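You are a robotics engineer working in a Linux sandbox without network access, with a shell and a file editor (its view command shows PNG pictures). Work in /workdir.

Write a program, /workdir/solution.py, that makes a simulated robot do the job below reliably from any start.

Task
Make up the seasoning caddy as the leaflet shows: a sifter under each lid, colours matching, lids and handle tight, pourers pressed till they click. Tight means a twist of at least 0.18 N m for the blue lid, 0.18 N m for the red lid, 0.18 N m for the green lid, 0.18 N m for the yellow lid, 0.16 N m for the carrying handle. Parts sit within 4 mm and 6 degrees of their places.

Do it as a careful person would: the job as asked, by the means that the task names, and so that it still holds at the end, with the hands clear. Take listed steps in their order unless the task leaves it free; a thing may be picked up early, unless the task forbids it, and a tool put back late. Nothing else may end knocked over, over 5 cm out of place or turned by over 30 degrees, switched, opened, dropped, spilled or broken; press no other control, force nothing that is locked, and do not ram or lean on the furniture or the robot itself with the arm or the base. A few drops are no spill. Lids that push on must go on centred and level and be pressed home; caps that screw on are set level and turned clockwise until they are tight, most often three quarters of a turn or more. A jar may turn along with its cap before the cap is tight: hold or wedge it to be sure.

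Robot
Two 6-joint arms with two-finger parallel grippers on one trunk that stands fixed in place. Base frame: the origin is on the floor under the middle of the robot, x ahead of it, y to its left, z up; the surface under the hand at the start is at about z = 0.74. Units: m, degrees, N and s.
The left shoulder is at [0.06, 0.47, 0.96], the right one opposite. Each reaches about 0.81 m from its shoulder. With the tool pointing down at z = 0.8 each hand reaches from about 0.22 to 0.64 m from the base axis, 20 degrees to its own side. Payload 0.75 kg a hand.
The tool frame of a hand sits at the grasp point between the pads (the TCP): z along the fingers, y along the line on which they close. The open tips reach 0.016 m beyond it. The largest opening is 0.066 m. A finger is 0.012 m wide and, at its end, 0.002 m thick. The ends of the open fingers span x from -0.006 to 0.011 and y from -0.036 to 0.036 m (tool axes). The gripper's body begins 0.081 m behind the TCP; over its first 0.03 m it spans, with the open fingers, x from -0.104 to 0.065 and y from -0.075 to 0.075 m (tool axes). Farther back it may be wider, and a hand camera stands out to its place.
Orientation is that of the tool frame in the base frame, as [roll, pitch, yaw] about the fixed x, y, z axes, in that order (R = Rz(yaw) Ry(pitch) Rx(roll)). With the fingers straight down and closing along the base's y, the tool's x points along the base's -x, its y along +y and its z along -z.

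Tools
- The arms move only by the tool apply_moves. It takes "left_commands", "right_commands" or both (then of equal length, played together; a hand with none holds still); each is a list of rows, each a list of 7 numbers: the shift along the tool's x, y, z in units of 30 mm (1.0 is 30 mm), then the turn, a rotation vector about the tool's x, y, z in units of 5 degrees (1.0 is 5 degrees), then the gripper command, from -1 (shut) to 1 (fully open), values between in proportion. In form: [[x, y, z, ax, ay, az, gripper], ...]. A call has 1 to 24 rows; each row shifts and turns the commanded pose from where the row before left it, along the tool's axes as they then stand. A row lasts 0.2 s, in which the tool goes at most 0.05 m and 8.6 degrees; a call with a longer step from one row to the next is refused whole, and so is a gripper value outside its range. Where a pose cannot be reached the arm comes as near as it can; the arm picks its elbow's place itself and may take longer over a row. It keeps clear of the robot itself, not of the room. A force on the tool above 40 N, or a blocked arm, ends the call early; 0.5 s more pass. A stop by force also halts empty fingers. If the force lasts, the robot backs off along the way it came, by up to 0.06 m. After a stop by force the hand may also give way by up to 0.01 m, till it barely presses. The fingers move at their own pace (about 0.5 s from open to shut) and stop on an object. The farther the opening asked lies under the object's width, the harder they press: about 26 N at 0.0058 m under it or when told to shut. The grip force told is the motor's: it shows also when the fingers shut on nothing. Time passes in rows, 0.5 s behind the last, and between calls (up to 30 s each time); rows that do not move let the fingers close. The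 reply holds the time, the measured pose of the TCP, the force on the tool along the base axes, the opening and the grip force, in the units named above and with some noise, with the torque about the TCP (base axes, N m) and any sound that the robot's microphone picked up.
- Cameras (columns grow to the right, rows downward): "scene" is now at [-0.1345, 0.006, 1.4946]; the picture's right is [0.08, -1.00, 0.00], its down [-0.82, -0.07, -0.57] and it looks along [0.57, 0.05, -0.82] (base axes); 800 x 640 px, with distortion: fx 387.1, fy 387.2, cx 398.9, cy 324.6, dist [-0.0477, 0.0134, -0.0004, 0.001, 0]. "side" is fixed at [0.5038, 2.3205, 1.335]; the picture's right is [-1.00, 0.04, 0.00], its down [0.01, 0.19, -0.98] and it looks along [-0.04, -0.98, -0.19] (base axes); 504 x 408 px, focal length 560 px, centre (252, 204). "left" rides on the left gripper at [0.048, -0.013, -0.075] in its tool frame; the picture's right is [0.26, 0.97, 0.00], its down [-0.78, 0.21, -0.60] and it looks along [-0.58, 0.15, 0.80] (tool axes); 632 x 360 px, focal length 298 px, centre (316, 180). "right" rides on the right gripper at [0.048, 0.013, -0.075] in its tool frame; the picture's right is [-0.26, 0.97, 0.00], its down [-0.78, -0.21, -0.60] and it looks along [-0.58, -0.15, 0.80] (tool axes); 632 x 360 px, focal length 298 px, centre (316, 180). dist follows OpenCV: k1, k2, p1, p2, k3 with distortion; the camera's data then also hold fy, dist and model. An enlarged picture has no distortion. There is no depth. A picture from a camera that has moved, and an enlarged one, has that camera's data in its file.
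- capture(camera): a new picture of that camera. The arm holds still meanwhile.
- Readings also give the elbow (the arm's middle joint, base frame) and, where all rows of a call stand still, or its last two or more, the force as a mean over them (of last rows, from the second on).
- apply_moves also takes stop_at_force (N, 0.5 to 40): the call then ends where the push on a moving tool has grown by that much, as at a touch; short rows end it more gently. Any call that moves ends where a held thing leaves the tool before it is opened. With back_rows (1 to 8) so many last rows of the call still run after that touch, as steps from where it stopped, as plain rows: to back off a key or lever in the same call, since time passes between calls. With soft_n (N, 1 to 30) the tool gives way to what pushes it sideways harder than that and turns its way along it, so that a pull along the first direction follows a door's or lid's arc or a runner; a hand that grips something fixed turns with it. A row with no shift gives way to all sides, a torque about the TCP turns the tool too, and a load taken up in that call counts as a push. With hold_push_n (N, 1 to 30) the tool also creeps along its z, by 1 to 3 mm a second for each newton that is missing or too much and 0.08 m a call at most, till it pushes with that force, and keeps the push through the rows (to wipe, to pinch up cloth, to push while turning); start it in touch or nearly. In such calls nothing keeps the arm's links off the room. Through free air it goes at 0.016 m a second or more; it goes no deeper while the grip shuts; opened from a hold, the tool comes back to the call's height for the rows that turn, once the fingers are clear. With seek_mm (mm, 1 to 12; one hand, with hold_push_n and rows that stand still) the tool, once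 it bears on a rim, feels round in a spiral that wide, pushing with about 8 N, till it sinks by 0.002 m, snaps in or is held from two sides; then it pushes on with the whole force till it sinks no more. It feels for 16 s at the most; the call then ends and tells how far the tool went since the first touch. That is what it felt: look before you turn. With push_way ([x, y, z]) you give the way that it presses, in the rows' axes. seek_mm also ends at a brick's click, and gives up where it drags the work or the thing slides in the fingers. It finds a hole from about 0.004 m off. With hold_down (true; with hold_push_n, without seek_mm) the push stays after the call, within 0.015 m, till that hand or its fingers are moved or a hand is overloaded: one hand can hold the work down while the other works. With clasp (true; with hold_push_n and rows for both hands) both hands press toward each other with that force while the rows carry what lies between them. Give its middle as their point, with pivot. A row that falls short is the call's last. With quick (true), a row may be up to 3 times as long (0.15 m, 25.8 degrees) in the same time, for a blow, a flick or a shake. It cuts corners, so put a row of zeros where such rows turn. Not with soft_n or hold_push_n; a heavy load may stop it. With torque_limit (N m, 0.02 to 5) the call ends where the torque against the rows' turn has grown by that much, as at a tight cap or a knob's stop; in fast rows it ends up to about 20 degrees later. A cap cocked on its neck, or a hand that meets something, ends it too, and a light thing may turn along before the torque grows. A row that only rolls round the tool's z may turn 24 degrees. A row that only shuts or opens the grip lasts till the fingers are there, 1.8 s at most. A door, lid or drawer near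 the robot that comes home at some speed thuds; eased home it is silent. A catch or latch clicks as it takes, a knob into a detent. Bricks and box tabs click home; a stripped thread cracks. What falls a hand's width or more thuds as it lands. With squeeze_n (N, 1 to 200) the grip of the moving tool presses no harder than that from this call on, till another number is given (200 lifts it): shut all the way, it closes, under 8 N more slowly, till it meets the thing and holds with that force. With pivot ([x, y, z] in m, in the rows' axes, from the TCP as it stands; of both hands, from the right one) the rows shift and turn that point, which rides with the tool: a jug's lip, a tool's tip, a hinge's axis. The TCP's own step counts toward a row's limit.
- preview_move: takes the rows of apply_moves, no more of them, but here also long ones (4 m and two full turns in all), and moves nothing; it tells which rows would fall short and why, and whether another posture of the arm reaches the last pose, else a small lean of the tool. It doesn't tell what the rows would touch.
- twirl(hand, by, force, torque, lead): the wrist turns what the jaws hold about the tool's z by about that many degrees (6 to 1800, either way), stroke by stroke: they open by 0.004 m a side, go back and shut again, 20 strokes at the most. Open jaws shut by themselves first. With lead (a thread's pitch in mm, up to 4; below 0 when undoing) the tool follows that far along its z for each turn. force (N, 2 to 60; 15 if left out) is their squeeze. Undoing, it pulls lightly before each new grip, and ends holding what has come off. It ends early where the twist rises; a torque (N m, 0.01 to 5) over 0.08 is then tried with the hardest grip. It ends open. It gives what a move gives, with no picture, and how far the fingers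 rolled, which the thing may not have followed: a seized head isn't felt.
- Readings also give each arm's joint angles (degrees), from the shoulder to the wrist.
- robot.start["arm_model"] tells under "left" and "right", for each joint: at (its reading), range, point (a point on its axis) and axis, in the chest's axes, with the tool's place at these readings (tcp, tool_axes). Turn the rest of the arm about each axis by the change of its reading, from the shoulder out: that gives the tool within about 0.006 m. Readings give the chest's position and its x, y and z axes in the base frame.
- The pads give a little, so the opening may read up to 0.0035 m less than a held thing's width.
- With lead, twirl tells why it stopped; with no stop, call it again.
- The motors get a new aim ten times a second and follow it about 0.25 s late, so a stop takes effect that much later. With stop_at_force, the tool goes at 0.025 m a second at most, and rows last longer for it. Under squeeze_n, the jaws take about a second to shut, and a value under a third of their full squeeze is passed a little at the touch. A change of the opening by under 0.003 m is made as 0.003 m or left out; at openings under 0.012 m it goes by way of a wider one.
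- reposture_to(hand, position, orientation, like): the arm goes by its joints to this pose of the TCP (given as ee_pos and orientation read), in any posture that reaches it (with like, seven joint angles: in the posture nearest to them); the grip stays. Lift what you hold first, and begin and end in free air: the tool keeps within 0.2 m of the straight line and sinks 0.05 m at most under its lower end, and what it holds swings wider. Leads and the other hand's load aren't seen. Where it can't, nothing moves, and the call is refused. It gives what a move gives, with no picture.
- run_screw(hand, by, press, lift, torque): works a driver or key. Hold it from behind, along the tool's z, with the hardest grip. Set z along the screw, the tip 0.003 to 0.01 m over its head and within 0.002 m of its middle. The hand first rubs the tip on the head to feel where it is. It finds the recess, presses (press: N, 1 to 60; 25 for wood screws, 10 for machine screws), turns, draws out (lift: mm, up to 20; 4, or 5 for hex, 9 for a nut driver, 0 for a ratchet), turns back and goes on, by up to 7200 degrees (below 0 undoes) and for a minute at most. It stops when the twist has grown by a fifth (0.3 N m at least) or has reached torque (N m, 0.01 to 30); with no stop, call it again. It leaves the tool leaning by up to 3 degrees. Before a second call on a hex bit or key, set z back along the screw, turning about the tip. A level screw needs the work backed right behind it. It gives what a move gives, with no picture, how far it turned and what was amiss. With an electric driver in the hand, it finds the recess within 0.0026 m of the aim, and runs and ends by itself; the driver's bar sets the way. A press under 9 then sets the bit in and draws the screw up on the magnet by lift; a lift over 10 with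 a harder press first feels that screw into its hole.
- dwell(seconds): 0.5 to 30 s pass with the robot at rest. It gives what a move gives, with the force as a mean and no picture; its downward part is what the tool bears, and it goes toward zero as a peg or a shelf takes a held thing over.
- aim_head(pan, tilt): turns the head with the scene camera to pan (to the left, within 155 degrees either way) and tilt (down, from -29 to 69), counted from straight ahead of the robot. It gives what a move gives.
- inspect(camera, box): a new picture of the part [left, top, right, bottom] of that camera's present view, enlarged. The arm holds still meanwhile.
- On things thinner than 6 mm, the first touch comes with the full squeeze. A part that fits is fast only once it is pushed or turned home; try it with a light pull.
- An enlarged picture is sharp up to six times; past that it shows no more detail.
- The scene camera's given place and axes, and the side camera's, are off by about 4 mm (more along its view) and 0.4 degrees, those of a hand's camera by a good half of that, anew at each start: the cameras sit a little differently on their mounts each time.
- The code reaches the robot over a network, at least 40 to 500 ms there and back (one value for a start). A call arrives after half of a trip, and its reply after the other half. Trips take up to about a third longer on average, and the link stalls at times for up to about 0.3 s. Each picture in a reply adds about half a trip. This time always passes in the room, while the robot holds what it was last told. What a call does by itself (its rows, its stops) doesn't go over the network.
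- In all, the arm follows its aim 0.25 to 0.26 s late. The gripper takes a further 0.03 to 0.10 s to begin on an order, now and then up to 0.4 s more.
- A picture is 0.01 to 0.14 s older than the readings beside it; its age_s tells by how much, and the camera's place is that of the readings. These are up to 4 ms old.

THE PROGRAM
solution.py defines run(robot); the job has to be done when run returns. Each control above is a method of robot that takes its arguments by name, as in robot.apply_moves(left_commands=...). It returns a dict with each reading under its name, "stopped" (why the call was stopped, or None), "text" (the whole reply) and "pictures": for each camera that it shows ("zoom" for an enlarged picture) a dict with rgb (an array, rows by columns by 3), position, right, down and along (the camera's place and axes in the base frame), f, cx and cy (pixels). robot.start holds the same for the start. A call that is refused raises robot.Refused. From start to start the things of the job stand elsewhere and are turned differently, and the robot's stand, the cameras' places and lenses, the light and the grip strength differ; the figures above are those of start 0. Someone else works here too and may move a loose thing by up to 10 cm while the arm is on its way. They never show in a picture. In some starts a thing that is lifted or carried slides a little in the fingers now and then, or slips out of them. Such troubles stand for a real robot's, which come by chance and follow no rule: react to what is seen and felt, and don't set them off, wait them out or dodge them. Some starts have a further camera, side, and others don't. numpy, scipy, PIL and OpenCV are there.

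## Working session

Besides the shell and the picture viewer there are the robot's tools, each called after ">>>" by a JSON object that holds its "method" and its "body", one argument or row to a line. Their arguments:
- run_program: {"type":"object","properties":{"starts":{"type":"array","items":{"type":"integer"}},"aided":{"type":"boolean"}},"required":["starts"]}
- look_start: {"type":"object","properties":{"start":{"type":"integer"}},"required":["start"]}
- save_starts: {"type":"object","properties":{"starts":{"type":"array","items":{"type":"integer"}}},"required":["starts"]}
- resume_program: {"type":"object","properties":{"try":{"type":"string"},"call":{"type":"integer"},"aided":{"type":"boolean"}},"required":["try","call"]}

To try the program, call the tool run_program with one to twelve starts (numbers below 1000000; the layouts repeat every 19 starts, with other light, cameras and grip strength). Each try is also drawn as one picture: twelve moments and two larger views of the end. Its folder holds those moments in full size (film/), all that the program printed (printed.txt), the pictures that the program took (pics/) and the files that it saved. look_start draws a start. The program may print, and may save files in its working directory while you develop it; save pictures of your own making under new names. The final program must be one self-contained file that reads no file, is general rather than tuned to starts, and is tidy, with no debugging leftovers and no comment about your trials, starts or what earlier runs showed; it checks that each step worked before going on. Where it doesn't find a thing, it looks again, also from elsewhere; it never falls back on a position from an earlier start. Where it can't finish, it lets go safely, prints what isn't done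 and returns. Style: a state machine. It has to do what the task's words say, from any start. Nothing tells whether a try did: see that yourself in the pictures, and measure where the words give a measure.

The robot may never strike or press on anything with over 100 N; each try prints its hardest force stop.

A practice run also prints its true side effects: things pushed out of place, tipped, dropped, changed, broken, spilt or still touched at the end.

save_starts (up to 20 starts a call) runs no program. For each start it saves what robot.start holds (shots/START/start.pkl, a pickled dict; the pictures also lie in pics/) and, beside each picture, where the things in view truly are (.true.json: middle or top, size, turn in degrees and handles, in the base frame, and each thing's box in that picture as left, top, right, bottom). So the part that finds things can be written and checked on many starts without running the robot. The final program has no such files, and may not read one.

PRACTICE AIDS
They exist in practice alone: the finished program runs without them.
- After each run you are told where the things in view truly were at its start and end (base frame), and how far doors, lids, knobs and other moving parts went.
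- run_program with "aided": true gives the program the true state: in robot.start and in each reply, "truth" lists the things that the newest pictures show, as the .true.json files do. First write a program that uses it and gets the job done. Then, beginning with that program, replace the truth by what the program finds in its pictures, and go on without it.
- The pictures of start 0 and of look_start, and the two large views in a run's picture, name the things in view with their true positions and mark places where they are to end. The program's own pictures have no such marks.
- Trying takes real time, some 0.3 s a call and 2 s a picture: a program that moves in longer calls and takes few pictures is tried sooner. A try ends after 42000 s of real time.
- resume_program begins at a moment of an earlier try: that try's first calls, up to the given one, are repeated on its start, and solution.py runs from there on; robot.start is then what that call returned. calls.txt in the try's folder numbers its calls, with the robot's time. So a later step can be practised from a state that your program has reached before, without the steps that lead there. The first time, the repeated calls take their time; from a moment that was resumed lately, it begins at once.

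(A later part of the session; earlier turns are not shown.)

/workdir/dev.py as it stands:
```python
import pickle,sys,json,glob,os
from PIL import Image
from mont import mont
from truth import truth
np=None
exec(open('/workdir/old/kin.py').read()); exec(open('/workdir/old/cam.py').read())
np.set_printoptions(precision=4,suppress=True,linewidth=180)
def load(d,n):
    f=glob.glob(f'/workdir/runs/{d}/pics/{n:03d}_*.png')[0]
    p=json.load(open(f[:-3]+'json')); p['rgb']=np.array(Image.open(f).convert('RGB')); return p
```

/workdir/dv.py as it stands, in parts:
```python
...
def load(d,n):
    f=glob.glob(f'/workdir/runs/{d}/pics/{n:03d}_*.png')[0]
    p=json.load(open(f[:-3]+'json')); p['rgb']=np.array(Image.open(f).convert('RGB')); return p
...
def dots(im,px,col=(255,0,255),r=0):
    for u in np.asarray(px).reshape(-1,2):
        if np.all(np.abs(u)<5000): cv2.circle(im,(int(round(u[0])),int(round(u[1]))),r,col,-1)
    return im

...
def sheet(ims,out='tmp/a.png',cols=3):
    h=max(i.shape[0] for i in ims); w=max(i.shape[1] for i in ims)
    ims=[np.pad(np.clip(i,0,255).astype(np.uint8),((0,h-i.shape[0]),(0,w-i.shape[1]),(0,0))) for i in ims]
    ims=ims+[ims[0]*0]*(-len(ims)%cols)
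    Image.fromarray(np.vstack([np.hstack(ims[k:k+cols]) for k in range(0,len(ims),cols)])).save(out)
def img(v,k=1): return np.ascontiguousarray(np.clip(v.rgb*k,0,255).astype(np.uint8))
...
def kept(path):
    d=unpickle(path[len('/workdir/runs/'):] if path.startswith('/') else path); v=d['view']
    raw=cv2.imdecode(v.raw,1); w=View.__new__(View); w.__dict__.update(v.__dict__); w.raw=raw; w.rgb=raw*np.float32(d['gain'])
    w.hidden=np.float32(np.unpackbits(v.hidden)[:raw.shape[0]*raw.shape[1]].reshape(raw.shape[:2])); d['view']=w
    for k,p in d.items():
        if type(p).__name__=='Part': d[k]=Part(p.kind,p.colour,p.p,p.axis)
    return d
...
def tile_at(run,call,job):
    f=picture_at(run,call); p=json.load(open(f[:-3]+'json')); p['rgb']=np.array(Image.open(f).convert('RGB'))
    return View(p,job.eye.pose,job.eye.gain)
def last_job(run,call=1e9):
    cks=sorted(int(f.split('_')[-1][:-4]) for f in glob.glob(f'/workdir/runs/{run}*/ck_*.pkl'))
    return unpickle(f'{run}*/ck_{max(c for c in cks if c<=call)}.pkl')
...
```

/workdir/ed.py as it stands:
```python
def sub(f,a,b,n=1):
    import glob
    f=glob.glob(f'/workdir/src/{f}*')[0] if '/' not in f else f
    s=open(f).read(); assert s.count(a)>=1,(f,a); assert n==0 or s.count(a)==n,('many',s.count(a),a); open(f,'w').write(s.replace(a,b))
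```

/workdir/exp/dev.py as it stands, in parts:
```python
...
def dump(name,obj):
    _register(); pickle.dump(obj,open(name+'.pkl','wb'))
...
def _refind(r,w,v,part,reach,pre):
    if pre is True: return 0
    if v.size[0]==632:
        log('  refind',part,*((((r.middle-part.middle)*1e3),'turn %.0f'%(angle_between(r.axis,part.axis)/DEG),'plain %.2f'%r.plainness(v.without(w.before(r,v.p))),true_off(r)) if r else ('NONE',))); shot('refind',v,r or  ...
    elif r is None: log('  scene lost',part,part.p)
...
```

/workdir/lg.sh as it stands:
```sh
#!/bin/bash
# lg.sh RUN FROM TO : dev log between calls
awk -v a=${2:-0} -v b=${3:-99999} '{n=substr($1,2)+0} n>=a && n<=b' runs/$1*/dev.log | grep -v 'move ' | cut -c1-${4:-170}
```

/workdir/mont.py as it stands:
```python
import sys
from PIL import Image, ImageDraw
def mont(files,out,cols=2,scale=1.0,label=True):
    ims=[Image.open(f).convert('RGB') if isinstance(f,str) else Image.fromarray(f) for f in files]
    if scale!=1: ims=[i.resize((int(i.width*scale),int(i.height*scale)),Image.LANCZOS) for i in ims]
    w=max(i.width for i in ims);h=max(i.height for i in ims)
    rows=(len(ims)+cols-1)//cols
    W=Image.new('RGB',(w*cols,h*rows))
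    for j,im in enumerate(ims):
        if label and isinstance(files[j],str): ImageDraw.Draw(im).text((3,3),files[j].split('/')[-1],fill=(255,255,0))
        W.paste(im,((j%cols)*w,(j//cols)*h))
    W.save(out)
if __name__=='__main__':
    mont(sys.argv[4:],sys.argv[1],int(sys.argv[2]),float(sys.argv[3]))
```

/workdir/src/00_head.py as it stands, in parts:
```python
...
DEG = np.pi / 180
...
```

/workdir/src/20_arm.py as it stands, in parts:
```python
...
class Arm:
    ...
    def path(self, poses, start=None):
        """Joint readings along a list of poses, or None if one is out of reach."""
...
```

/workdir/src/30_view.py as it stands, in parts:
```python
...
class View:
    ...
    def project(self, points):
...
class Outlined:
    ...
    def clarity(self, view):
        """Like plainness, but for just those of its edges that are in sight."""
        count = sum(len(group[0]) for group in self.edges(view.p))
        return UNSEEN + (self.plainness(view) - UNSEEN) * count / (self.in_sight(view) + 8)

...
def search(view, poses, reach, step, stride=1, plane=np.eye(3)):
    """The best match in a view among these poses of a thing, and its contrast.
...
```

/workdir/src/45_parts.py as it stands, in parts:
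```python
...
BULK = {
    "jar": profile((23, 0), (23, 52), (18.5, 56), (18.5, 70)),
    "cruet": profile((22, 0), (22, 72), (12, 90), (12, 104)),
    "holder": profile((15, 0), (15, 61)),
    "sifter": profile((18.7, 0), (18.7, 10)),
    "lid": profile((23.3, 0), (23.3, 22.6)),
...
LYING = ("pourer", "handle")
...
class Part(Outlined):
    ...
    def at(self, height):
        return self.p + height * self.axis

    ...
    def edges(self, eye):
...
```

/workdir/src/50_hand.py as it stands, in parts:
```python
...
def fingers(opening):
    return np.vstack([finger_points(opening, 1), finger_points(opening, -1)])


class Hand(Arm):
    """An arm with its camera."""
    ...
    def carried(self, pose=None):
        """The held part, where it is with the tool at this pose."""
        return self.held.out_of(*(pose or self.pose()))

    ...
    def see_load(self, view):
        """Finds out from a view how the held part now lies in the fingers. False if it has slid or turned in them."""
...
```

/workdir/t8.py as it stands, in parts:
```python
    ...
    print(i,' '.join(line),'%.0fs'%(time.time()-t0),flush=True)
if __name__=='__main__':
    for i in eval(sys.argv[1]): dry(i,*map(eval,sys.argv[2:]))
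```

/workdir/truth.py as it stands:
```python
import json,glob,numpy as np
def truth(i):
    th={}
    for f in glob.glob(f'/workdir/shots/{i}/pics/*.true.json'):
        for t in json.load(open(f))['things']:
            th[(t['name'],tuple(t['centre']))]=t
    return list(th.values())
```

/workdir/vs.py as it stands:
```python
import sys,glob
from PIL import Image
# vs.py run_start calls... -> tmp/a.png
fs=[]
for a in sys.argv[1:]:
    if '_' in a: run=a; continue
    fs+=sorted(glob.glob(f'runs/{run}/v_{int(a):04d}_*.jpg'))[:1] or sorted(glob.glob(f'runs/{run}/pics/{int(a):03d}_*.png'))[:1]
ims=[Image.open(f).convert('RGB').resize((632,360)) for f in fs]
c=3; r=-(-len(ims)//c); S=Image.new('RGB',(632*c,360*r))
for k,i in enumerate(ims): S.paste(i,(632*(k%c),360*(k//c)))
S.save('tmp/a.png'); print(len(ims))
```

```bash
cd /workdir && for k in jar sifter cruet pourer holder handle; do echo == $k; python3 t74.py $k 046,047,048,052 > tmp/ins_$k.txt; wc -l < tmp/ins_$k.txt; awk '{for(i=1;i<=NF;i++) if($i=="z") z=$(i+1); if (z>4.2) print}' tmp/ins_$k.txt; done; ./lg.sh 052_start84 955 1040 170
```

```text
== jar
85
047 40 141 l ang 20 reach 0.57 start off  0.6 -0.4 end  5.4  0.2 z 14.0 Fz 16.6 REL ['-0.7', '0.4'] ['0', '0']
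047 53 175 l ang 20 reach 0.63 start off  2.0 -0.0 end  5.3 -0.5 z 14.9 Fz 13.7 REL ['-0.0', '1.0'] ['1', '0']
052 63 109 l ang 20 reach 0.53 start off -0.1 -0.4 end -0.2 -0.3 z  4.8 Fz 11.7 REL ['2.0', '1.1'] ['1', '0']
== sifter
85
046 51 254 r ang 20 reach 0.65 start off -0.5 -0.3 end  2.9 -0.7 z  7.5 Fz  5.0 REL ['-0.6', '-0.1'] ['0', '0']
047 40 267 r ang 30 reach 0.66 start off -0.4  0.2 end  1.2 -0.7 z  4.7 Fz  6.0 REL ['0.2', '0.9'] ['0', '0']
047 43 197 r ang  0 reach 0.57 start off  1.0 -0.1 end  1.0  0.2 z  5.0 Fz  6.4 REL ['1.1', '0.4'] ['8', '0']
047 43 225 r ang 10 reach 0.58 start off -0.2  0.3 end  2.0 -0.2 z  5.5 Fz  7.8 REL ['0.6', '0.6'] ['0', '0']
047 43 256 r ang 10 reach 0.61 start off -0.0  0.8 end  1.5  0.7 z  5.3 Fz  8.4 REL ['0.8', '-1.4'] ['0', '0']
047 48 212 r ang 10 reach 0.60 start off -1.0 -0.5 end  2.0 -0.1 z  4.9 Fz  5.6 REL ['-0.4', '-0.6'] ['0', '0']
047 48 265 r ang 40 reach 0.67 start off -0.1  0.4 end  1.1  0.0 z  4.8 Fz  4.9 REL ['0.7', '1.0'] ['0', '0']
047 49 261 r ang 30 reach 0.68 start off -0.4  0.4 end  1.7 -0.1 z  5.8 Fz  5.9 REL ['-0.7', '-0.4'] ['0', '0']
047 53 228 r ang 10 reach 0.62 start off  0.1  0.1 end  1.7  0.5 z  5.7 Fz  5.7 REL ['-0.3', '0.3'] ['0', '0']
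047 57 302 r ang-20 reach 0.65 start off -0.3  0.3 end  2.6 -0.1 z  4.3 Fz  7.9 REL ['0.1', '-0.4'] ['8', '9']
047 57 312 r ang-20 reach 0.65 start off  0.6  0.5 end -0.5  0.6 z  5.4 Fz  4.0 REL ['-0.8', '-0.1'] ['2', '0']
048 56 185 r ang  0 reach 0.57 start off  0.1  0.5 end  2.2 -0.7 z  4.4 Fz  6.7 REL ['0.4', '-0.2'] ['0', '0']
052 55 232 r ang 10 reach 0.60 start off  0.1 -0.6 end  1.2 -0.5 z  5.5 Fz  7.9 REL ['-0.1', '-0.7'] ['0', '0']
052 65 273 r ang 20 reach 0.63 start off  0.8  0.2 end  3.1  0.6 z  5.0 Fz  7.1 REL ['-0.3', '0.1'] ['10', '10']
052 84 235 r ang  0 reach 0.57 start off  0.2  0.0 end  1.1  0.3 z  5.7 Fz  7.4 REL ['0.2', '1.1'] ['0', '0']
052 84 263 r ang 10 reach 0.60 start off  0.5  0.0 end  1.5  0.7 z  5.1 Fz  7.9 REL ['-0.6', '-0.6'] ['0', '0']
== cruet
40
046 44 878 l ang 20 reach 0.60 start off  0.7 -0.4 end  4.4 -0.4 z 15.6 Fz 15.4 REL ['3.2', '-0.1'] ['2', '1']
046 44 888 l ang 20 reach 0.60 start off  0.0  0.5 end  4.3 -0.8 z 14.3 Fz 13.4 REL ['2.6', '-0.1'] ['4', '0']
046 51 787 l ang 20 reach 0.60 start off -0.5  0.1 end  6.4  1.5 z 14.7 Fz 13.5 REL ['1.9', '-1.0'] ['4', '1']
== pourer
48
046 44 916 l ang 65 reach 0.44 start off  0.4  0.4 end  1.8  0.7 z  7.9 Fz 12.0 REL ['2.6', '-0.1'] ['-', '-']
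046 44 926 l ang 65 reach 0.44 start off  0.4  0.3 end  2.1  0.1 z  7.8 Fz 10.5 REL ['2.6', '-0.1'] ['-', '-']
046 44 936 l ang 65 reach 0.44 start off -0.4 -0.1 end  1.0  0.2 z  8.1 Fz 10.6 REL ['2.6', '-0.1'] ['-', '-']
046 44 946 l ang 65 reach 0.44 start off -0.3  0.6 end  1.2  0.6 z  7.6 Fz 12.3 REL ['2.6', '-0.1'] ['-', '-']
046 44 957 l ang 65 reach 0.44 start off -0.3  0.2 end  0.8  0.6 z  7.9 Fz  9.5 REL ['2.6', '-0.1'] ['-', '-']
046 44 967 l ang 65 reach 0.44 start off -0.4  0.4 end  1.7  0.4 z  8.2 Fz 10.6 REL ['2.6', '-0.1'] ['-', '-']
046 51 830 l ang 65 reach 0.44 start off  0.3 -0.4 end  0.3  0.1 z  6.0 Fz  8.5 REL ['2.7', '-1.0'] ['-', '-']
046 51 844 l ang 65 reach 0.45 start off  0.3 -0.6 end  0.5  0.3 z  5.7 Fz  8.3 REL ['2.7', '-1.0'] ['-', '-']
046 51 855 l ang 65 reach 0.45 start off -0.6 -0.1 end -0.3  0.7 z  5.8 Fz  6.9 REL ['2.7', '-1.0'] ['-', '-']
046 51 866 l ang 65 reach 0.44 start off  0.1 -0.1 end -0.6  0.8 z  5.6 Fz  9.6 REL ['2.7', '-1.0'] ['-', '-']
046 51 877 l ang 65 reach 0.44 start off  0.5 -0.0 end  0.1  0.8 z  5.7 Fz  9.0 REL ['2.7', '-1.0'] ['-', '-']
046 51 888 l ang 65 reach 0.45 start off  0.4 -0.4 end  0.4  0.5 z  5.6 Fz 10.0 REL ['2.7', '-1.0'] ['-', '-']
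== holder
17
== handle
20
047 41 928 r ang-70 reach 0.69 start off -0.3  0.8 end  2.2  3.3 z 12.2 Fz  8.4 REL ['0.5', '0.4'] ['-', '-']
047 41 941 r ang-70 reach 0.69 start off -0.7  0.7 end  4.4  4.4 z 12.2 Fz  5.8 REL ['0.5', '0.4'] ['-', '-']
047 43 1100 r ang-70 reach 0.66 start off -1.0  0.9 end  1.1  2.6 z 11.5 Fz  8.5 REL ['0.0', '0.1'] ['-', '-']
047 53 997 r ang-70 reach 0.69 start off -0.3  0.6 end  2.1  1.4 z 10.0 Fz  5.5 REL ['-0.8', '0.0'] ['-', '-']
[956 2010s]   caddy scene True [-0.16 -0.59 -0.26] [382.63  58.61 353.13]
[956 2010s] checkpoint fetch handle 215MB
[959 2019s]   refind handle [-3.24  0.2   0.9 ] turn 4 plain 0.76 
[964 2027s] checkpoint place handle 215MB
[967 2037s]   load handle shift [0.06 0.65 0.54] axis [ 0.03 -0.48  0.1 ] clar 0.54 w 33.2 ang -70  True
[969 2039s]   load handle shift [ 0.92 -0.83  2.7 ] axis [-0.42  0.35 -1.15] clar 0.58 w 33.2 ang -70  True
[973 2044s]   load handle shift [ 0.89 -1.3   2.37] axis [-0.4   0.59 -1.02] clar 0.56 w 33.2 ang -70  True
[977 2049s]   seated handle r-70 None
[981 2067s]   seated handle r-70 None
[987 2087s]   seated handle l-60 None
[987 2087s] TROUBLE check handle it does not sit in its seat
[987 2087s] checkpoint recover handle 215MB
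[988 2089s]     ease Fz 0.3 twists []
[998 2104s]   caddy scene True [-0.01 -0.01  0.  ] [382.63  58.6  353.14]
[998 2104s] checkpoint fetch handle 215MB
[998 2104s] checkpoint search handle 215MB
[1001 2104s]   caddy scene True [-0.  0.  0.] [382.62  58.6  353.14]
[1026 2229s] checkpoint fetch handle 223MB
[1026 2229s] checkpoint relay handle 223MB
[1029 2242s]   refind handle [-7.97  9.69  0.12] turn 3 plain 0.44 
[1034 2254s] TROUBLE relay handle the left hand's fingers stopped at 2.8 mm, not 14.0
[1034 2254s] checkpoint recover handle 223MB
[1035 2256s]     ease Fz 0.8 twists []
```

```bash
cd /workdir && cat tmp/ins_handle.txt | cut -c1-100; ./lg.sh 052_start84 1035 1170 140 | grep -v 'checkpoint\|ease\|caddy scene'; python3 vs.py 052_start84 967 969 973 977 1029 1117
```

```text
046 45 948 r ang-70 reach 0.68 start off -0.4  0.2 end  0.4 -0.0 z  1.8 Fz  4.0 REL ['0.3', '-0.4'] 
046 51 1027 r ang-70 reach 0.64 start off -0.5 -0.1 end  0.1 -1.4 z  2.7 Fz  4.9 REL ['0.2', '-1.7']
046 61 1056 r ang-70 reach 0.67 start off  0.2  0.2 end  0.3  2.4 z  2.7 Fz  3.2 REL ['0.5', '-0.6']
047 40 960 r ang-70 reach 0.67 start off  0.2  0.0 end -0.1  0.6 z  2.6 Fz  4.9 REL ['-0.3', '-1.5']
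047 41 928 r ang-70 reach 0.69 start off -0.3  0.8 end  2.2  3.3 z 12.2 Fz  8.4 REL ['0.5', '0.4'] [
047 41 941 r ang-70 reach 0.69 start off -0.7  0.7 end  4.4  4.4 z 12.2 Fz  5.8 REL ['0.5', '0.4'] [
047 41 954 r ang-70 reach 0.70 start off  0.5 -0.4 end  0.3  0.3 z  3.1 Fz  3.7 REL ['0.5', '0.4'] [
047 43 1100 r ang-70 reach 0.66 start off -1.0  0.9 end  1.1  2.6 z 11.5 Fz  8.5 REL ['0.0', '0.1'] 
047 43 1110 r ang-70 reach 0.66 start off  0.6  0.3 end  0.3  1.3 z  2.8 Fz  4.1 REL ['0.0', '0.1'] 
047 48 989 r ang-70 reach 0.68 start off  0.3  0.4 end  0.6  1.2 z  3.2 Fz  5.3 REL ['-0.3', '-0.6']
047 49 920 r ang-70 reach 0.67 start off  0.8  0.4 end  1.4 -0.4 z  2.5 Fz  4.0 REL ['1.0', '-0.6'] 
047 53 997 r ang-70 reach 0.69 start off -0.3  0.6 end  2.1  1.4 z 10.0 Fz  5.5 REL ['-0.8', '0.0'] 
047 57 1015 r ang-70 reach 0.65 start off  0.1  0.4 end -0.6 -0.2 z  3.6 Fz  2.9 REL ['0.4', '0.3'] 
048 54 980 r ang-70 reach 0.68 start off -0.1  0.6 end -0.6 -0.5 z  2.5 Fz  3.5 REL ['-0.7', '-0.2']
048 56 923 r ang-70 reach 0.65 start off -0.5  0.4 end  0.2  1.1 z  3.1 Fz  4.2 REL ['0.2', '-0.0'] 
048 58 919 r ang-70 reach 0.66 start off -0.7 -0.2 end -0.4 -0.3 z  1.9 Fz  4.3 REL ['-0.2', '-0.4']
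052 55 973 r ang-70 reach 0.63 start off -0.9  0.8 end  0.0 -0.1 z  2.0 Fz  4.9 REL ['-0.1', '-0.7']
052 65 1004 r ang-70 reach 0.63 start off  0.0  0.3 end  0.1 -1.4 z  1.9 Fz  5.8 REL ['0.0', '0.2'] 
052 82 972 r ang-70 reach 0.68 start off -0.3  0.1 end -0.7 -0.2 z  2.4 Fz  4.1 REL ['-0.4', '-0.6']
052 84 972 r ang-70 reach 0.64 start off -0.4 -0.9 end  1.5  0.7 z  1.6 Fz  3.1 REL ['-0.3', '-1.2']
[1083 2441s] TROUBLE search handle it is nowhere to be seen
[1104 2538s]   refind handle [  7.25 -15.69  41.86] turn 41 plain 0.52 
[1104 2538s] TROUBLE relay handle no free way for the left hand
[1117 2573s]   refind handle NONE
[1117 2573s] TROUBLE relay handle the left camera does not see it where it was
[1156 2708s]   refind handle NONE
[1156 2708s] TROUBLE relay handle the right camera does not see it where it was
6
```

View /workdir/tmp/a.png

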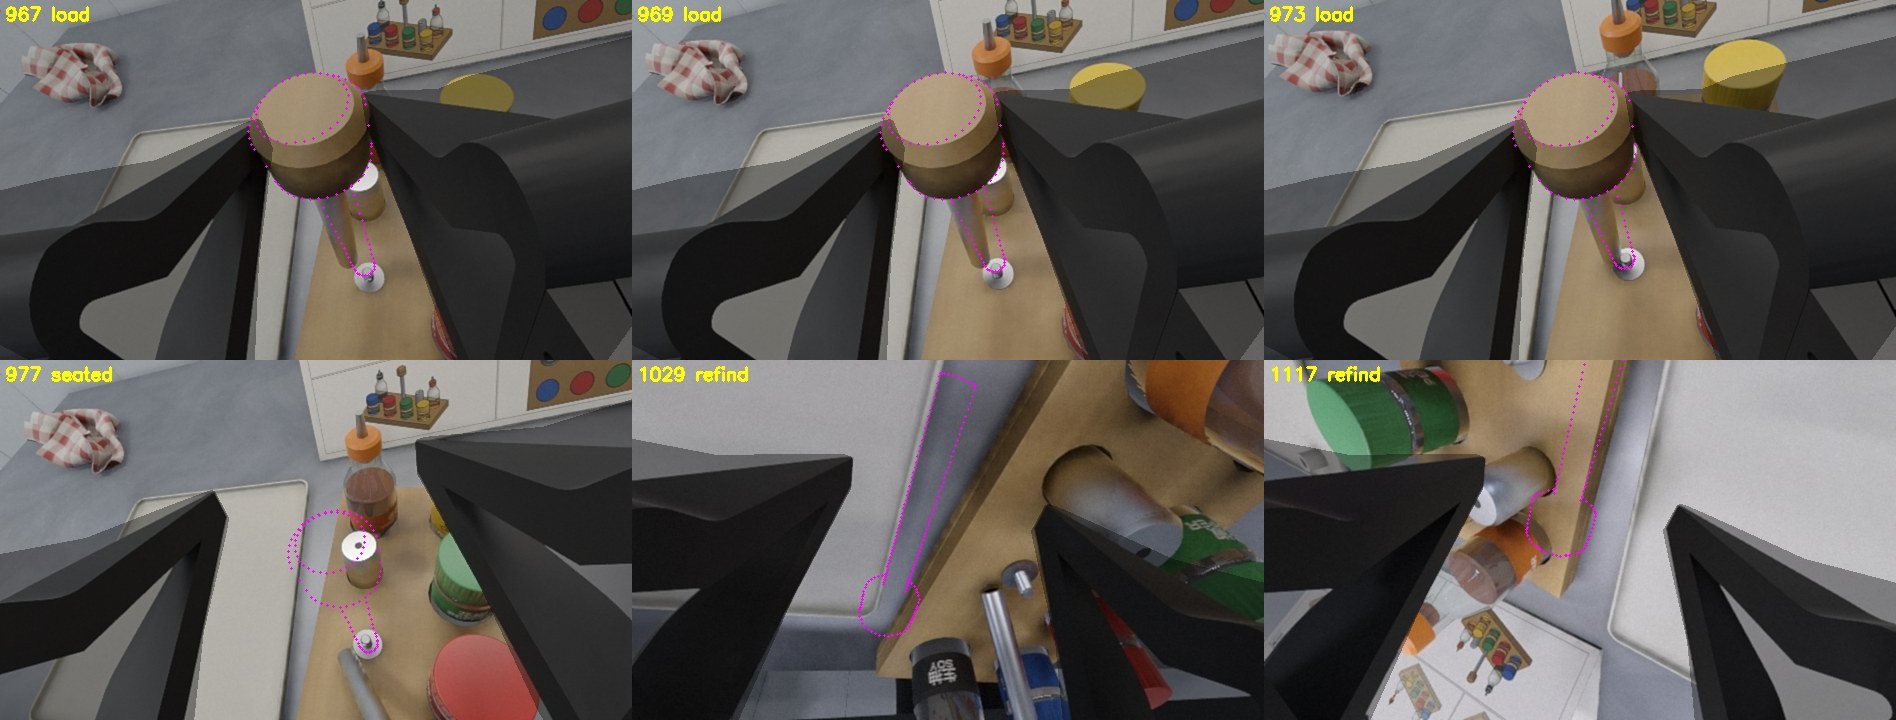

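```bash
cd /workdir && cat > t75.py <<'E'
from dv import *
# collect all load views: tmp/loads.pkl = list of (run, call, kind, path)
out=[]
for d in sorted(glob.glob('runs/04[678]_*')+glob.glob('runs/052_*')):
    for l in open(d+'/dev.log'):
        if '   load ' in l:
            n=int(l[1:].split()[0]); kind=[k for k in BULK if ' '+k+' ' in l][0]; f=f'{d}/k_{n:04d}_load.pkl'
            if os.path.exists(f): out.append((d[5:],n,kind,'/workdir/'+f,l.strip()))
pickle.dump(out,open('tmp/loads.pkl','wb')); print(Counter(o[2] for o in out))
E
python3 t75.py; cat > t76.py <<'E'
from dv import *
def hand_of(d):
    H=Hand.__new__(Hand); H.held,H.grasp,H.width,H.name=d['held'],d['grasp'],d['width'],'x'; H.pose=lambda *a:d['pose']; return H
def crop(v,part,point,half=45,size=210):
    c=v.project(point); k=size/(2*half)
    M=np.array([[k,0,size/2-k*c[0]],[0,k,size/2-k*c[1]]]); im=cv2.warpAffine(img(v,1.2),M,(size,size),flags=cv2.INTER_CUBIC)
    for g in part.edges(v.p): dots(im,(v.project(g[0])*k+M[:,2])[::2],(255,0,255),1)
    return im
if __name__=='__main__':
    ims=[]; last=None
    for run,n,kind,f,l in pickle.load(open('tmp/loads.pkl','rb')):
        if kind!='handle': continue
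        k=k+1 if run==last else 0; last=run
        if k not in (1,): continue
        d=kept(f); H=hand_of(d); H.see_load(d['view']); p=H.carried()
        im=crop(d['view'],p,p.at(.025),size=300); cv2.putText(im,f'{run[:3]}_{run[9:]} {n} {H.held.axis[1]/DEG:.1f}',(3,14),0,.5,(255,255,0),1); ims.append(im)
    sheet(ims,cols=6)
E
python3 t76.py
```

```text
Counter({'jar': 256, 'sifter': 256, 'lid': 249, 'pourer': 149, 'cruet': 120, 'handle': 61, 'holder': 51})
```

View /workdir/tmp/a.png

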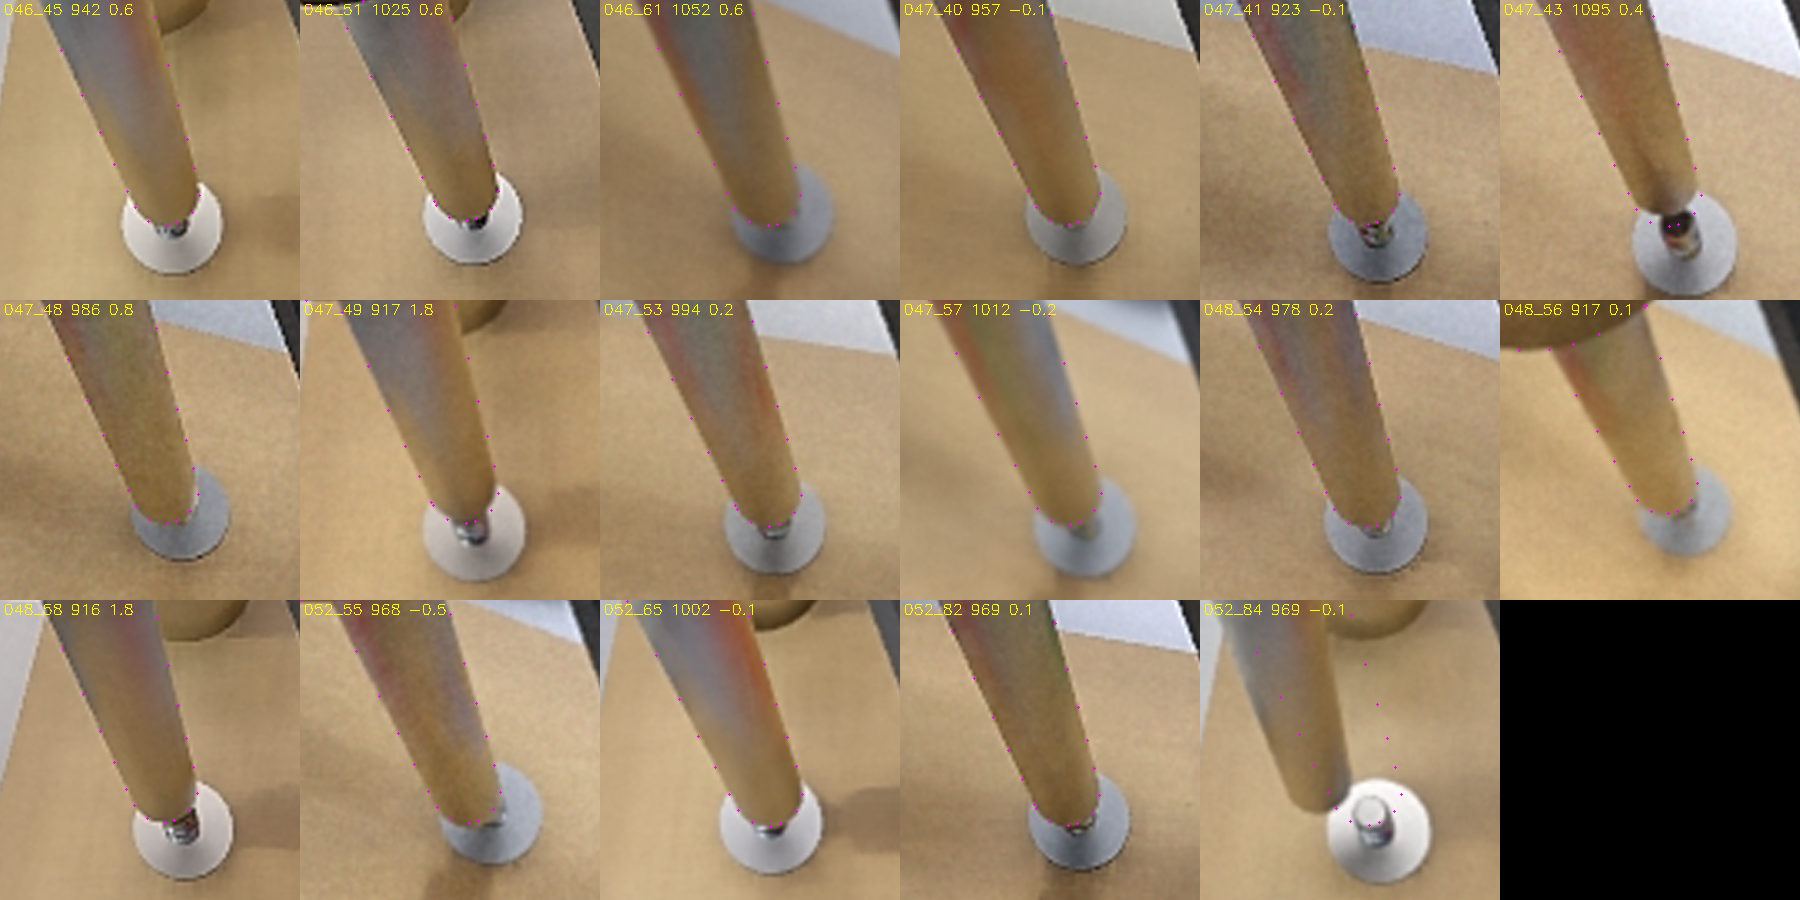

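```bash
cd /workdir && cp -r src old/src_052 && cat > e1.py <<'E'
from ed import sub
sub('50','''    def see_load(self, view):
        """Finds out from a view how the held part now lies in the fingers. False if it has slid or turned in them."""''','''    def see_load(self, view, pushed=False):
        """Finds out from a view how the held part now lies in the fingers. False if it has slid or turned in them."""''')
sub('50','''        spread = np.array([0.004, 0.003, 4 * DEG] if last.kind in LYING else [0.004, 0.0012, 2 * DEG])
        lean = R * [DEG, spread[2] - DEG, DEG]
''','''        spread = np.array([0.004, 0.003, 4 * DEG] if last.kind in LYING else [0.004, 0.0012, 2 * DEG])
        lean = R * [DEG, spread[2] - DEG, DEG]
        if pushed or last.kind in WIDE:
            spread[2] = SPREAD
            lean = R * [DEG, LEAN, DEG]
''')
sub('50','''turns = np.arange(-24, 25, 3) * DEG''','''turns = np.arange(-30, 31, 3) * DEG''')
sub('50','''TIP = 0.016
''','''TIP = 0.016
WIDE, SPREAD, LEAN = (), 10 * DEG, 3 * DEG
''')
E
PYTHONPATH=. python3 e1.py; cat > t77.py <<'E'
from t76 import *
import re,dv
kinds=sys.argv[1].split(','); variants=eval(sys.argv[2])
rows=[]
for run,n,kind,f,l in pickle.load(open('tmp/loads.pkl','rb')):
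    m=re.search(r'tilt (\d+)/',l)
    if kind not in kinds or not m: continue
    d=kept(f); r=[]
    for v in variants:
        if v: dv.SPREAD,dv.LEAN=v[0]*DEG,v[1]*DEG
        H=hand_of(d)
        try: H.see_load(d['view'],bool(v)); p=H.carried(); r.append((np.arccos(p.axis[2])/DEG,p.clarity(d['view']),*(p.p*1e3)))
        except Trouble: r.append((np.nan,)*5)
    rows.append((run,n,kind,int(m.group(1)),np.array(r)))
pickle.dump(rows,open(f'tmp/tilts_{kinds[0]}.pkl','wb'))
for kind in kinds:
    R=[r for r in rows if r[2]==kind]; e=np.array([r[4][:,0]-r[3] for r in R]); print(kind,len(R),'rms',np.sqrt(np.nanmean(e**2,0)).round(2),'>2.5',(np.abs(e)>2.5).sum(0),'>5',(np.abs(e)>5).sum(0))
    for r,x in zip(R,e):
        if np.abs(x).max()>3.5: print('  ',r[0][:3],r[0][9:],r[1],'true',r[3],r[4][:,0].round(0),r[4][:,1].round(2))
E
(OMP_NUM_THREADS=1 timeout 560 python3 t77.py lid,holder "[None,(10,3),(20,5)]" > tmp/o1.txt 2>&1 &) ; OMP_NUM_THREADS=1 timeout 560 python3 t77.py sifter "[None,(10,3),(20,5)]" > tmp/o2.txt 2>&1; sleep 20; cat tmp/o1.txt tmp/o2.txt
```

```text
sifter 250 rms [1.01 0.98 1.57] >2.5 [3 4 3] >5 [3 3 2]
   047 57 303 true 8 [1. 1. 5.] [0.92 0.92 0.92]
   047 57 306 true 9 [2. 3. 8.] [0.91 0.92 0.92]
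   047 57 308 true 8 [1. 1. 2.] [0.92 0.92 0.92]
   048 54 217 true 1 [ 0.  0. 23.] [0.83 0.83 0.91]
```

```bash
cd /workdir && sleep 60; cat tmp/o1.txt; pgrep -f t77 | wc -l; ./lg.sh 052_start93 196 312 150 | grep -v 'ease\|caddy scene\|stack moved'
```

```text
lid 249 rms [2.32 1.25 1.31] >2.5 [13  6  6] >5 [11  2  4]
   047 40 403 true 5 [1. 4. 6.] [0.62 0.67 0.68]
   047 41 407 true 7 [1. 6. 7.] [0.62 0.67 0.67]
   047 57 460 true 7 [2. 8. 8.] [0.65 0.7  0.69]
   048 58 406 true 8 [0. 6. 7.] [0.7  0.72 0.74]
   052 65 307 true 9 [1. 5. 9.] [0.66 0.68 0.72]
   052 65 343 true 20 [13. 20. 28.] [0.75 0.75 0.75]
   052 65 345 true 7 [1. 2. 3.] [0.75 0.75 0.75]
   052 65 347 true 7 [1. 3. 3.] [0.75 0.75 0.75]
   052 84 421 true 26 [ 1. 25. 25.] [0.46 0.72 0.72]
   052 84 457 true 25 [14. 20. 19.] [0.73 0.75 0.75]
   052 84 459 true 11 [1. 3. 4.] [0.71 0.73 0.74]
   052 84 461 true 10 [1. 1. 1.] [0.72 0.72 0.72]
holder 51 rms [0.37 0.51 1.14] >2.5 [0 0 1] >5 [0 0 1]
   047 40 935 true 0 [1. 1. 8.] [0.52 0.52 0.58]
0
[198 416s] checkpoint fetch sifter on the red jar 217MB
[200 423s]   refind sifter [ 0.37 -1.09 -0.27] turn 0 plain 0.94 TRUE-est [1.  6.  0.3] tilt 0/0
[206 431s] checkpoint place sifter on the red jar 217MB
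[207 436s] TEXT ['stopped in row 17 (right hand): the held thing left the tool; the commanded pose is now the measured one']
[207 436s] TROUBLE place sifter on the red jar the right hand was stopped: stopped in row 17 (right hand): the held thing left the tool; the commanded
[207 436s] checkpoint recover sifter on the red jar 217MB
[220 463s]   seated sifter l0 None
[226 482s]   seated sifter r0 None
[228 487s]   seated sifter r0 None
[228 487s] TROUBLE check sifter on the red jar it does not sit in its seat
[228 487s] checkpoint recover sifter on the red jar 217MB
[239 503s] checkpoint fetch sifter on the red jar 235MB
[242 523s]   refind sifter NONE
[242 523s] TROUBLE fetch sifter on the red jar the right camera does not see it where it was
[242 523s] checkpoint recover sifter on the red jar 235MB
[253 539s] checkpoint fetch sifter on the red jar 235MB
[255 554s]   refind sifter [ 0.42 -0.97 -0.26] turn 0 plain 0.94 
[261 565s] checkpoint place sifter on the red jar 235MB
[263 569s]   load sifter shift [-0.92  0.02 -0.97] axis [-0.07 -0.25  0.  ] clar 0.75 w 36.3 ang 0  True
[265 571s]   load sifter shift [ 0.08  0.03 -0.15] axis [-0.2  -0.16  0.  ] clar 0.76 w 36.3 ang 0  True
[268 575s]   load sifter shift [ 0.04 -0.06 -0.13] axis [ 0.09 -0.21  0.  ] clar 0.78 w 36.3 ang 0  True
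[272 580s]   seated sifter r0 [ 0.18  0.22 -0.39] [ 0.03 -0.27] plain 1.00 
[278 590s] checkpoint fetch sifter on the green jar 235MB
[281 610s]   refind sifter [ 0.68 -1.38 -0.29] turn 0 plain 0.88 
[287 618s] checkpoint place sifter on the green jar 235MB
[289 624s]   load sifter shift [-0.2  -0.1  -1.27] axis [-0.29  0.41  0.05] clar 0.91 w 36.2 ang 10  True
[291 625s]   load sifter shift [ 0.11  0.01 -0.22] axis [-0.34  0.06  0.06] clar 0.92 w 36.2 ang 10  True
[295 630s]   load sifter shift [-0.01 -0.01  0.06] axis [-0.11  0.1   0.02] clar 0.91 w 36.2 ang 10  True
[299 636s]   seated sifter r10 [-0.15 -0.86 -0.34] [-0.01  0.13] plain 1.00 
[305 646s] checkpoint fetch sifter on the yellow jar 235MB
[305 646s] checkpoint search sifter on the yellow jar 235MB
[308 646s] checkpoint fetch sifter on the yellow jar 235MB
[308 646s] checkpoint relay sifter on the yellow jar 235MB
[310 681s]   refind sifter [18.15 18.02 -5.61] turn 34 plain 0.62 
[310 681s] checkpoint fetch sifter on the yellow jar 235MB
[310 681s] checkpoint relay sifter on the yellow jar 235MB
[310 681s] TROUBLE relay sifter on the yellow jar no hand can bring it
[310 681s] checkpoint recover sifter on the yellow jar 235MB
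```

```bash
cd /workdir && cat > t78.py <<'E'
from dv import *
run='052_start93'; ims=[]
job=last_job(run,308); print([(str(p),p.p.round(3),p.axis.round(2),p.fallen) for p in job.world.loose if p.kind=='sifter'])
job=last_job(run,310); print([(str(p),p.p.round(3),p.axis.round(2),p.fallen) for p in job.world.loose if p.kind=='sifter'])
for n in (237,238,304): ims.append(cv2.resize(img(tile_at(run,n,job)),(632,500)))
for f in ('v_0242_refind','v_0310_refind','v_0220_seated'): ims.append(np.array(Image.open(f'runs/{run}/{f}.jpg')))
sheet(ims)
E
grep -n 'inspect' runs/052_start93/calls.txt | tail -22 | tr '\n' ' '; python3 t78.py
```

```text
251:251 539.5 s inspect 252:252 540.1 s inspect 253:253 540.6 s inspect 276:276 590.6 s inspect 277:277 591.1 s inspect 278:278 591.7 s inspect 303:303 646.6 s inspect 304:304 647.1 s inspect 305:305 647.6 s inspect 306:306 657.4 s inspect 307:307 658.0 s inspect 308:308 658.5 s inspect 318:318 694.4 s inspect 319:319 694.9 s inspect 322:322 698.3 s inspect 323:323 698.8 s inspect 326:326 702.2 s inspect 327:327 702.8 s inspect 330:330 706.2 s inspect 331:331 706.7 s inspect 334:334 710.1 s inspect 335:335 710.6 s inspect [('sifter', array([0.52, 0.4 , 0.76]), array([-0.1 ,  0.9 ,  0.42]), True)]
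[('sifter', array([0.54, 0.42, 0.76]), array([ 0.19,  0.98, -0.09]), True)]
```

View /workdir/tmp/a.png

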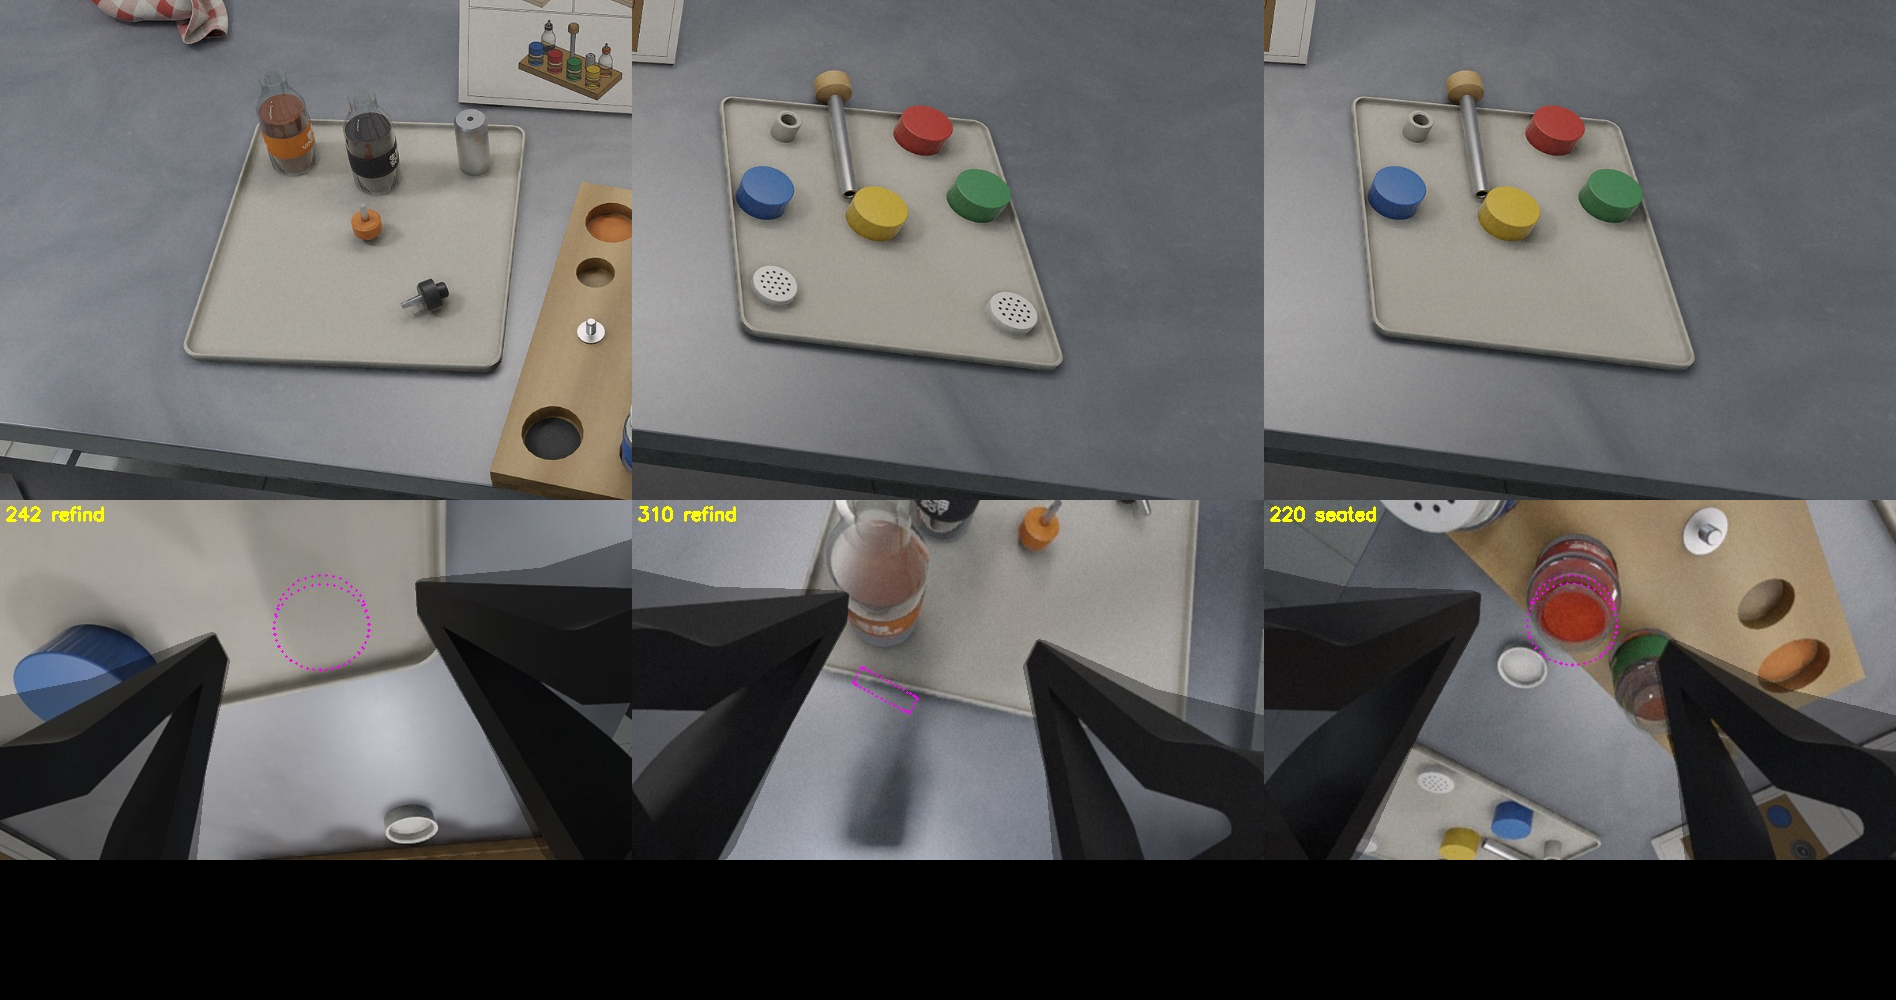

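```bash
cd /workdir && ./lg.sh 052_start63 1000 1075 150 | grep -v 'ease\|caddy scene\|stack moved'; cat > t79.py <<'E'
from dv import *
run='052_start63'; ims=[]
job=last_job(run,1012); P=[p for p in job.world.loose if p.kind=='pourer']; print([(str(p),p.p.round(3),p.axis.round(2),p.fallen) for p in P]); print(job.world.trays['left'].state,job.world.edge.state)
for f in sorted(glob.glob(f'runs/{run}/v_10[0-9][0-9]_refind.jpg'))[-4:]: ims.append(np.array(Image.open(f)))
calls=[int(l.split()[0]) for l in open(f'runs/{run}/calls.txt') if l.split()[-1]=='inspect' and 1000<int(l.split()[0])<1034]; print(calls)
for n in calls[:1]+calls[-6:-5]: ims.append(cv2.resize(img(tile_at(run,n,job)),(632,500)))
sheet(ims)
E
python3 t79.py
```

```text
[1000 2026s]   load orange cruet shift [ 0.01  0.07 -0.04] axis [-0.02 -0.11  0.01] clar 0.73 w 42.4 ang 20 TRUE-est [  0.5 -12.3  -0.1] tilt 0/0 True
[1004 2031s]   seated orange cruet l20 [-0.1  -0.06 -0.38] [-0.04 -0.19] plain 0.79 TRUE-est [  0.9 -11.3   0.4] tilt 0/0
[1009 2039s] checkpoint fetch black pourer 227MB
[1011 2052s]   refind black pourer [-4.41  3.64  0.03] turn 0 plain 0.71 
[1018 2063s] TROUBLE fetch black pourer the left hand's fingers stopped at 0.0 mm, not 26.0
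[1018 2063s] checkpoint recover black pourer 227MB
[1028 2074s] checkpoint fetch black pourer 227MB
[1028 2074s] checkpoint search black pourer 227MB
[1060 2285s] checkpoint fetch black pourer 227MB
[1060 2285s] checkpoint relay black pourer 227MB
[1063 2296s]   refind black pourer [ 5.58  4.89 -7.91] turn 83 plain 0.68 
[1063 2296s] checkpoint fetch black pourer 227MB
[1063 2296s] checkpoint relay black pourer 227MB
[1063 2296s] TROUBLE relay black pourer no hand can bring it
[1063 2296s] checkpoint recover black pourer 227MB
[1073 2319s] checkpoint fetch black pourer 227MB
[1073 2319s] checkpoint relay black pourer 227MB
[1073 2319s] TROUBLE relay black pourer no hand can bring it
[1073 2319s] checkpoint recover black pourer 227MB
[('black pourer', array([0.4 , 0.28, 0.74]), array([0., 0., 1.]), False), ('orange pourer', array([0.54, 0.4 , 0.74]), array([0., 0., 1.]), False)]
[0.54 0.4  0.01] [0.3  0.08 0.  ]
[1008, 1009, 1026, 1027, 1028, 1029, 1030, 1031]
```

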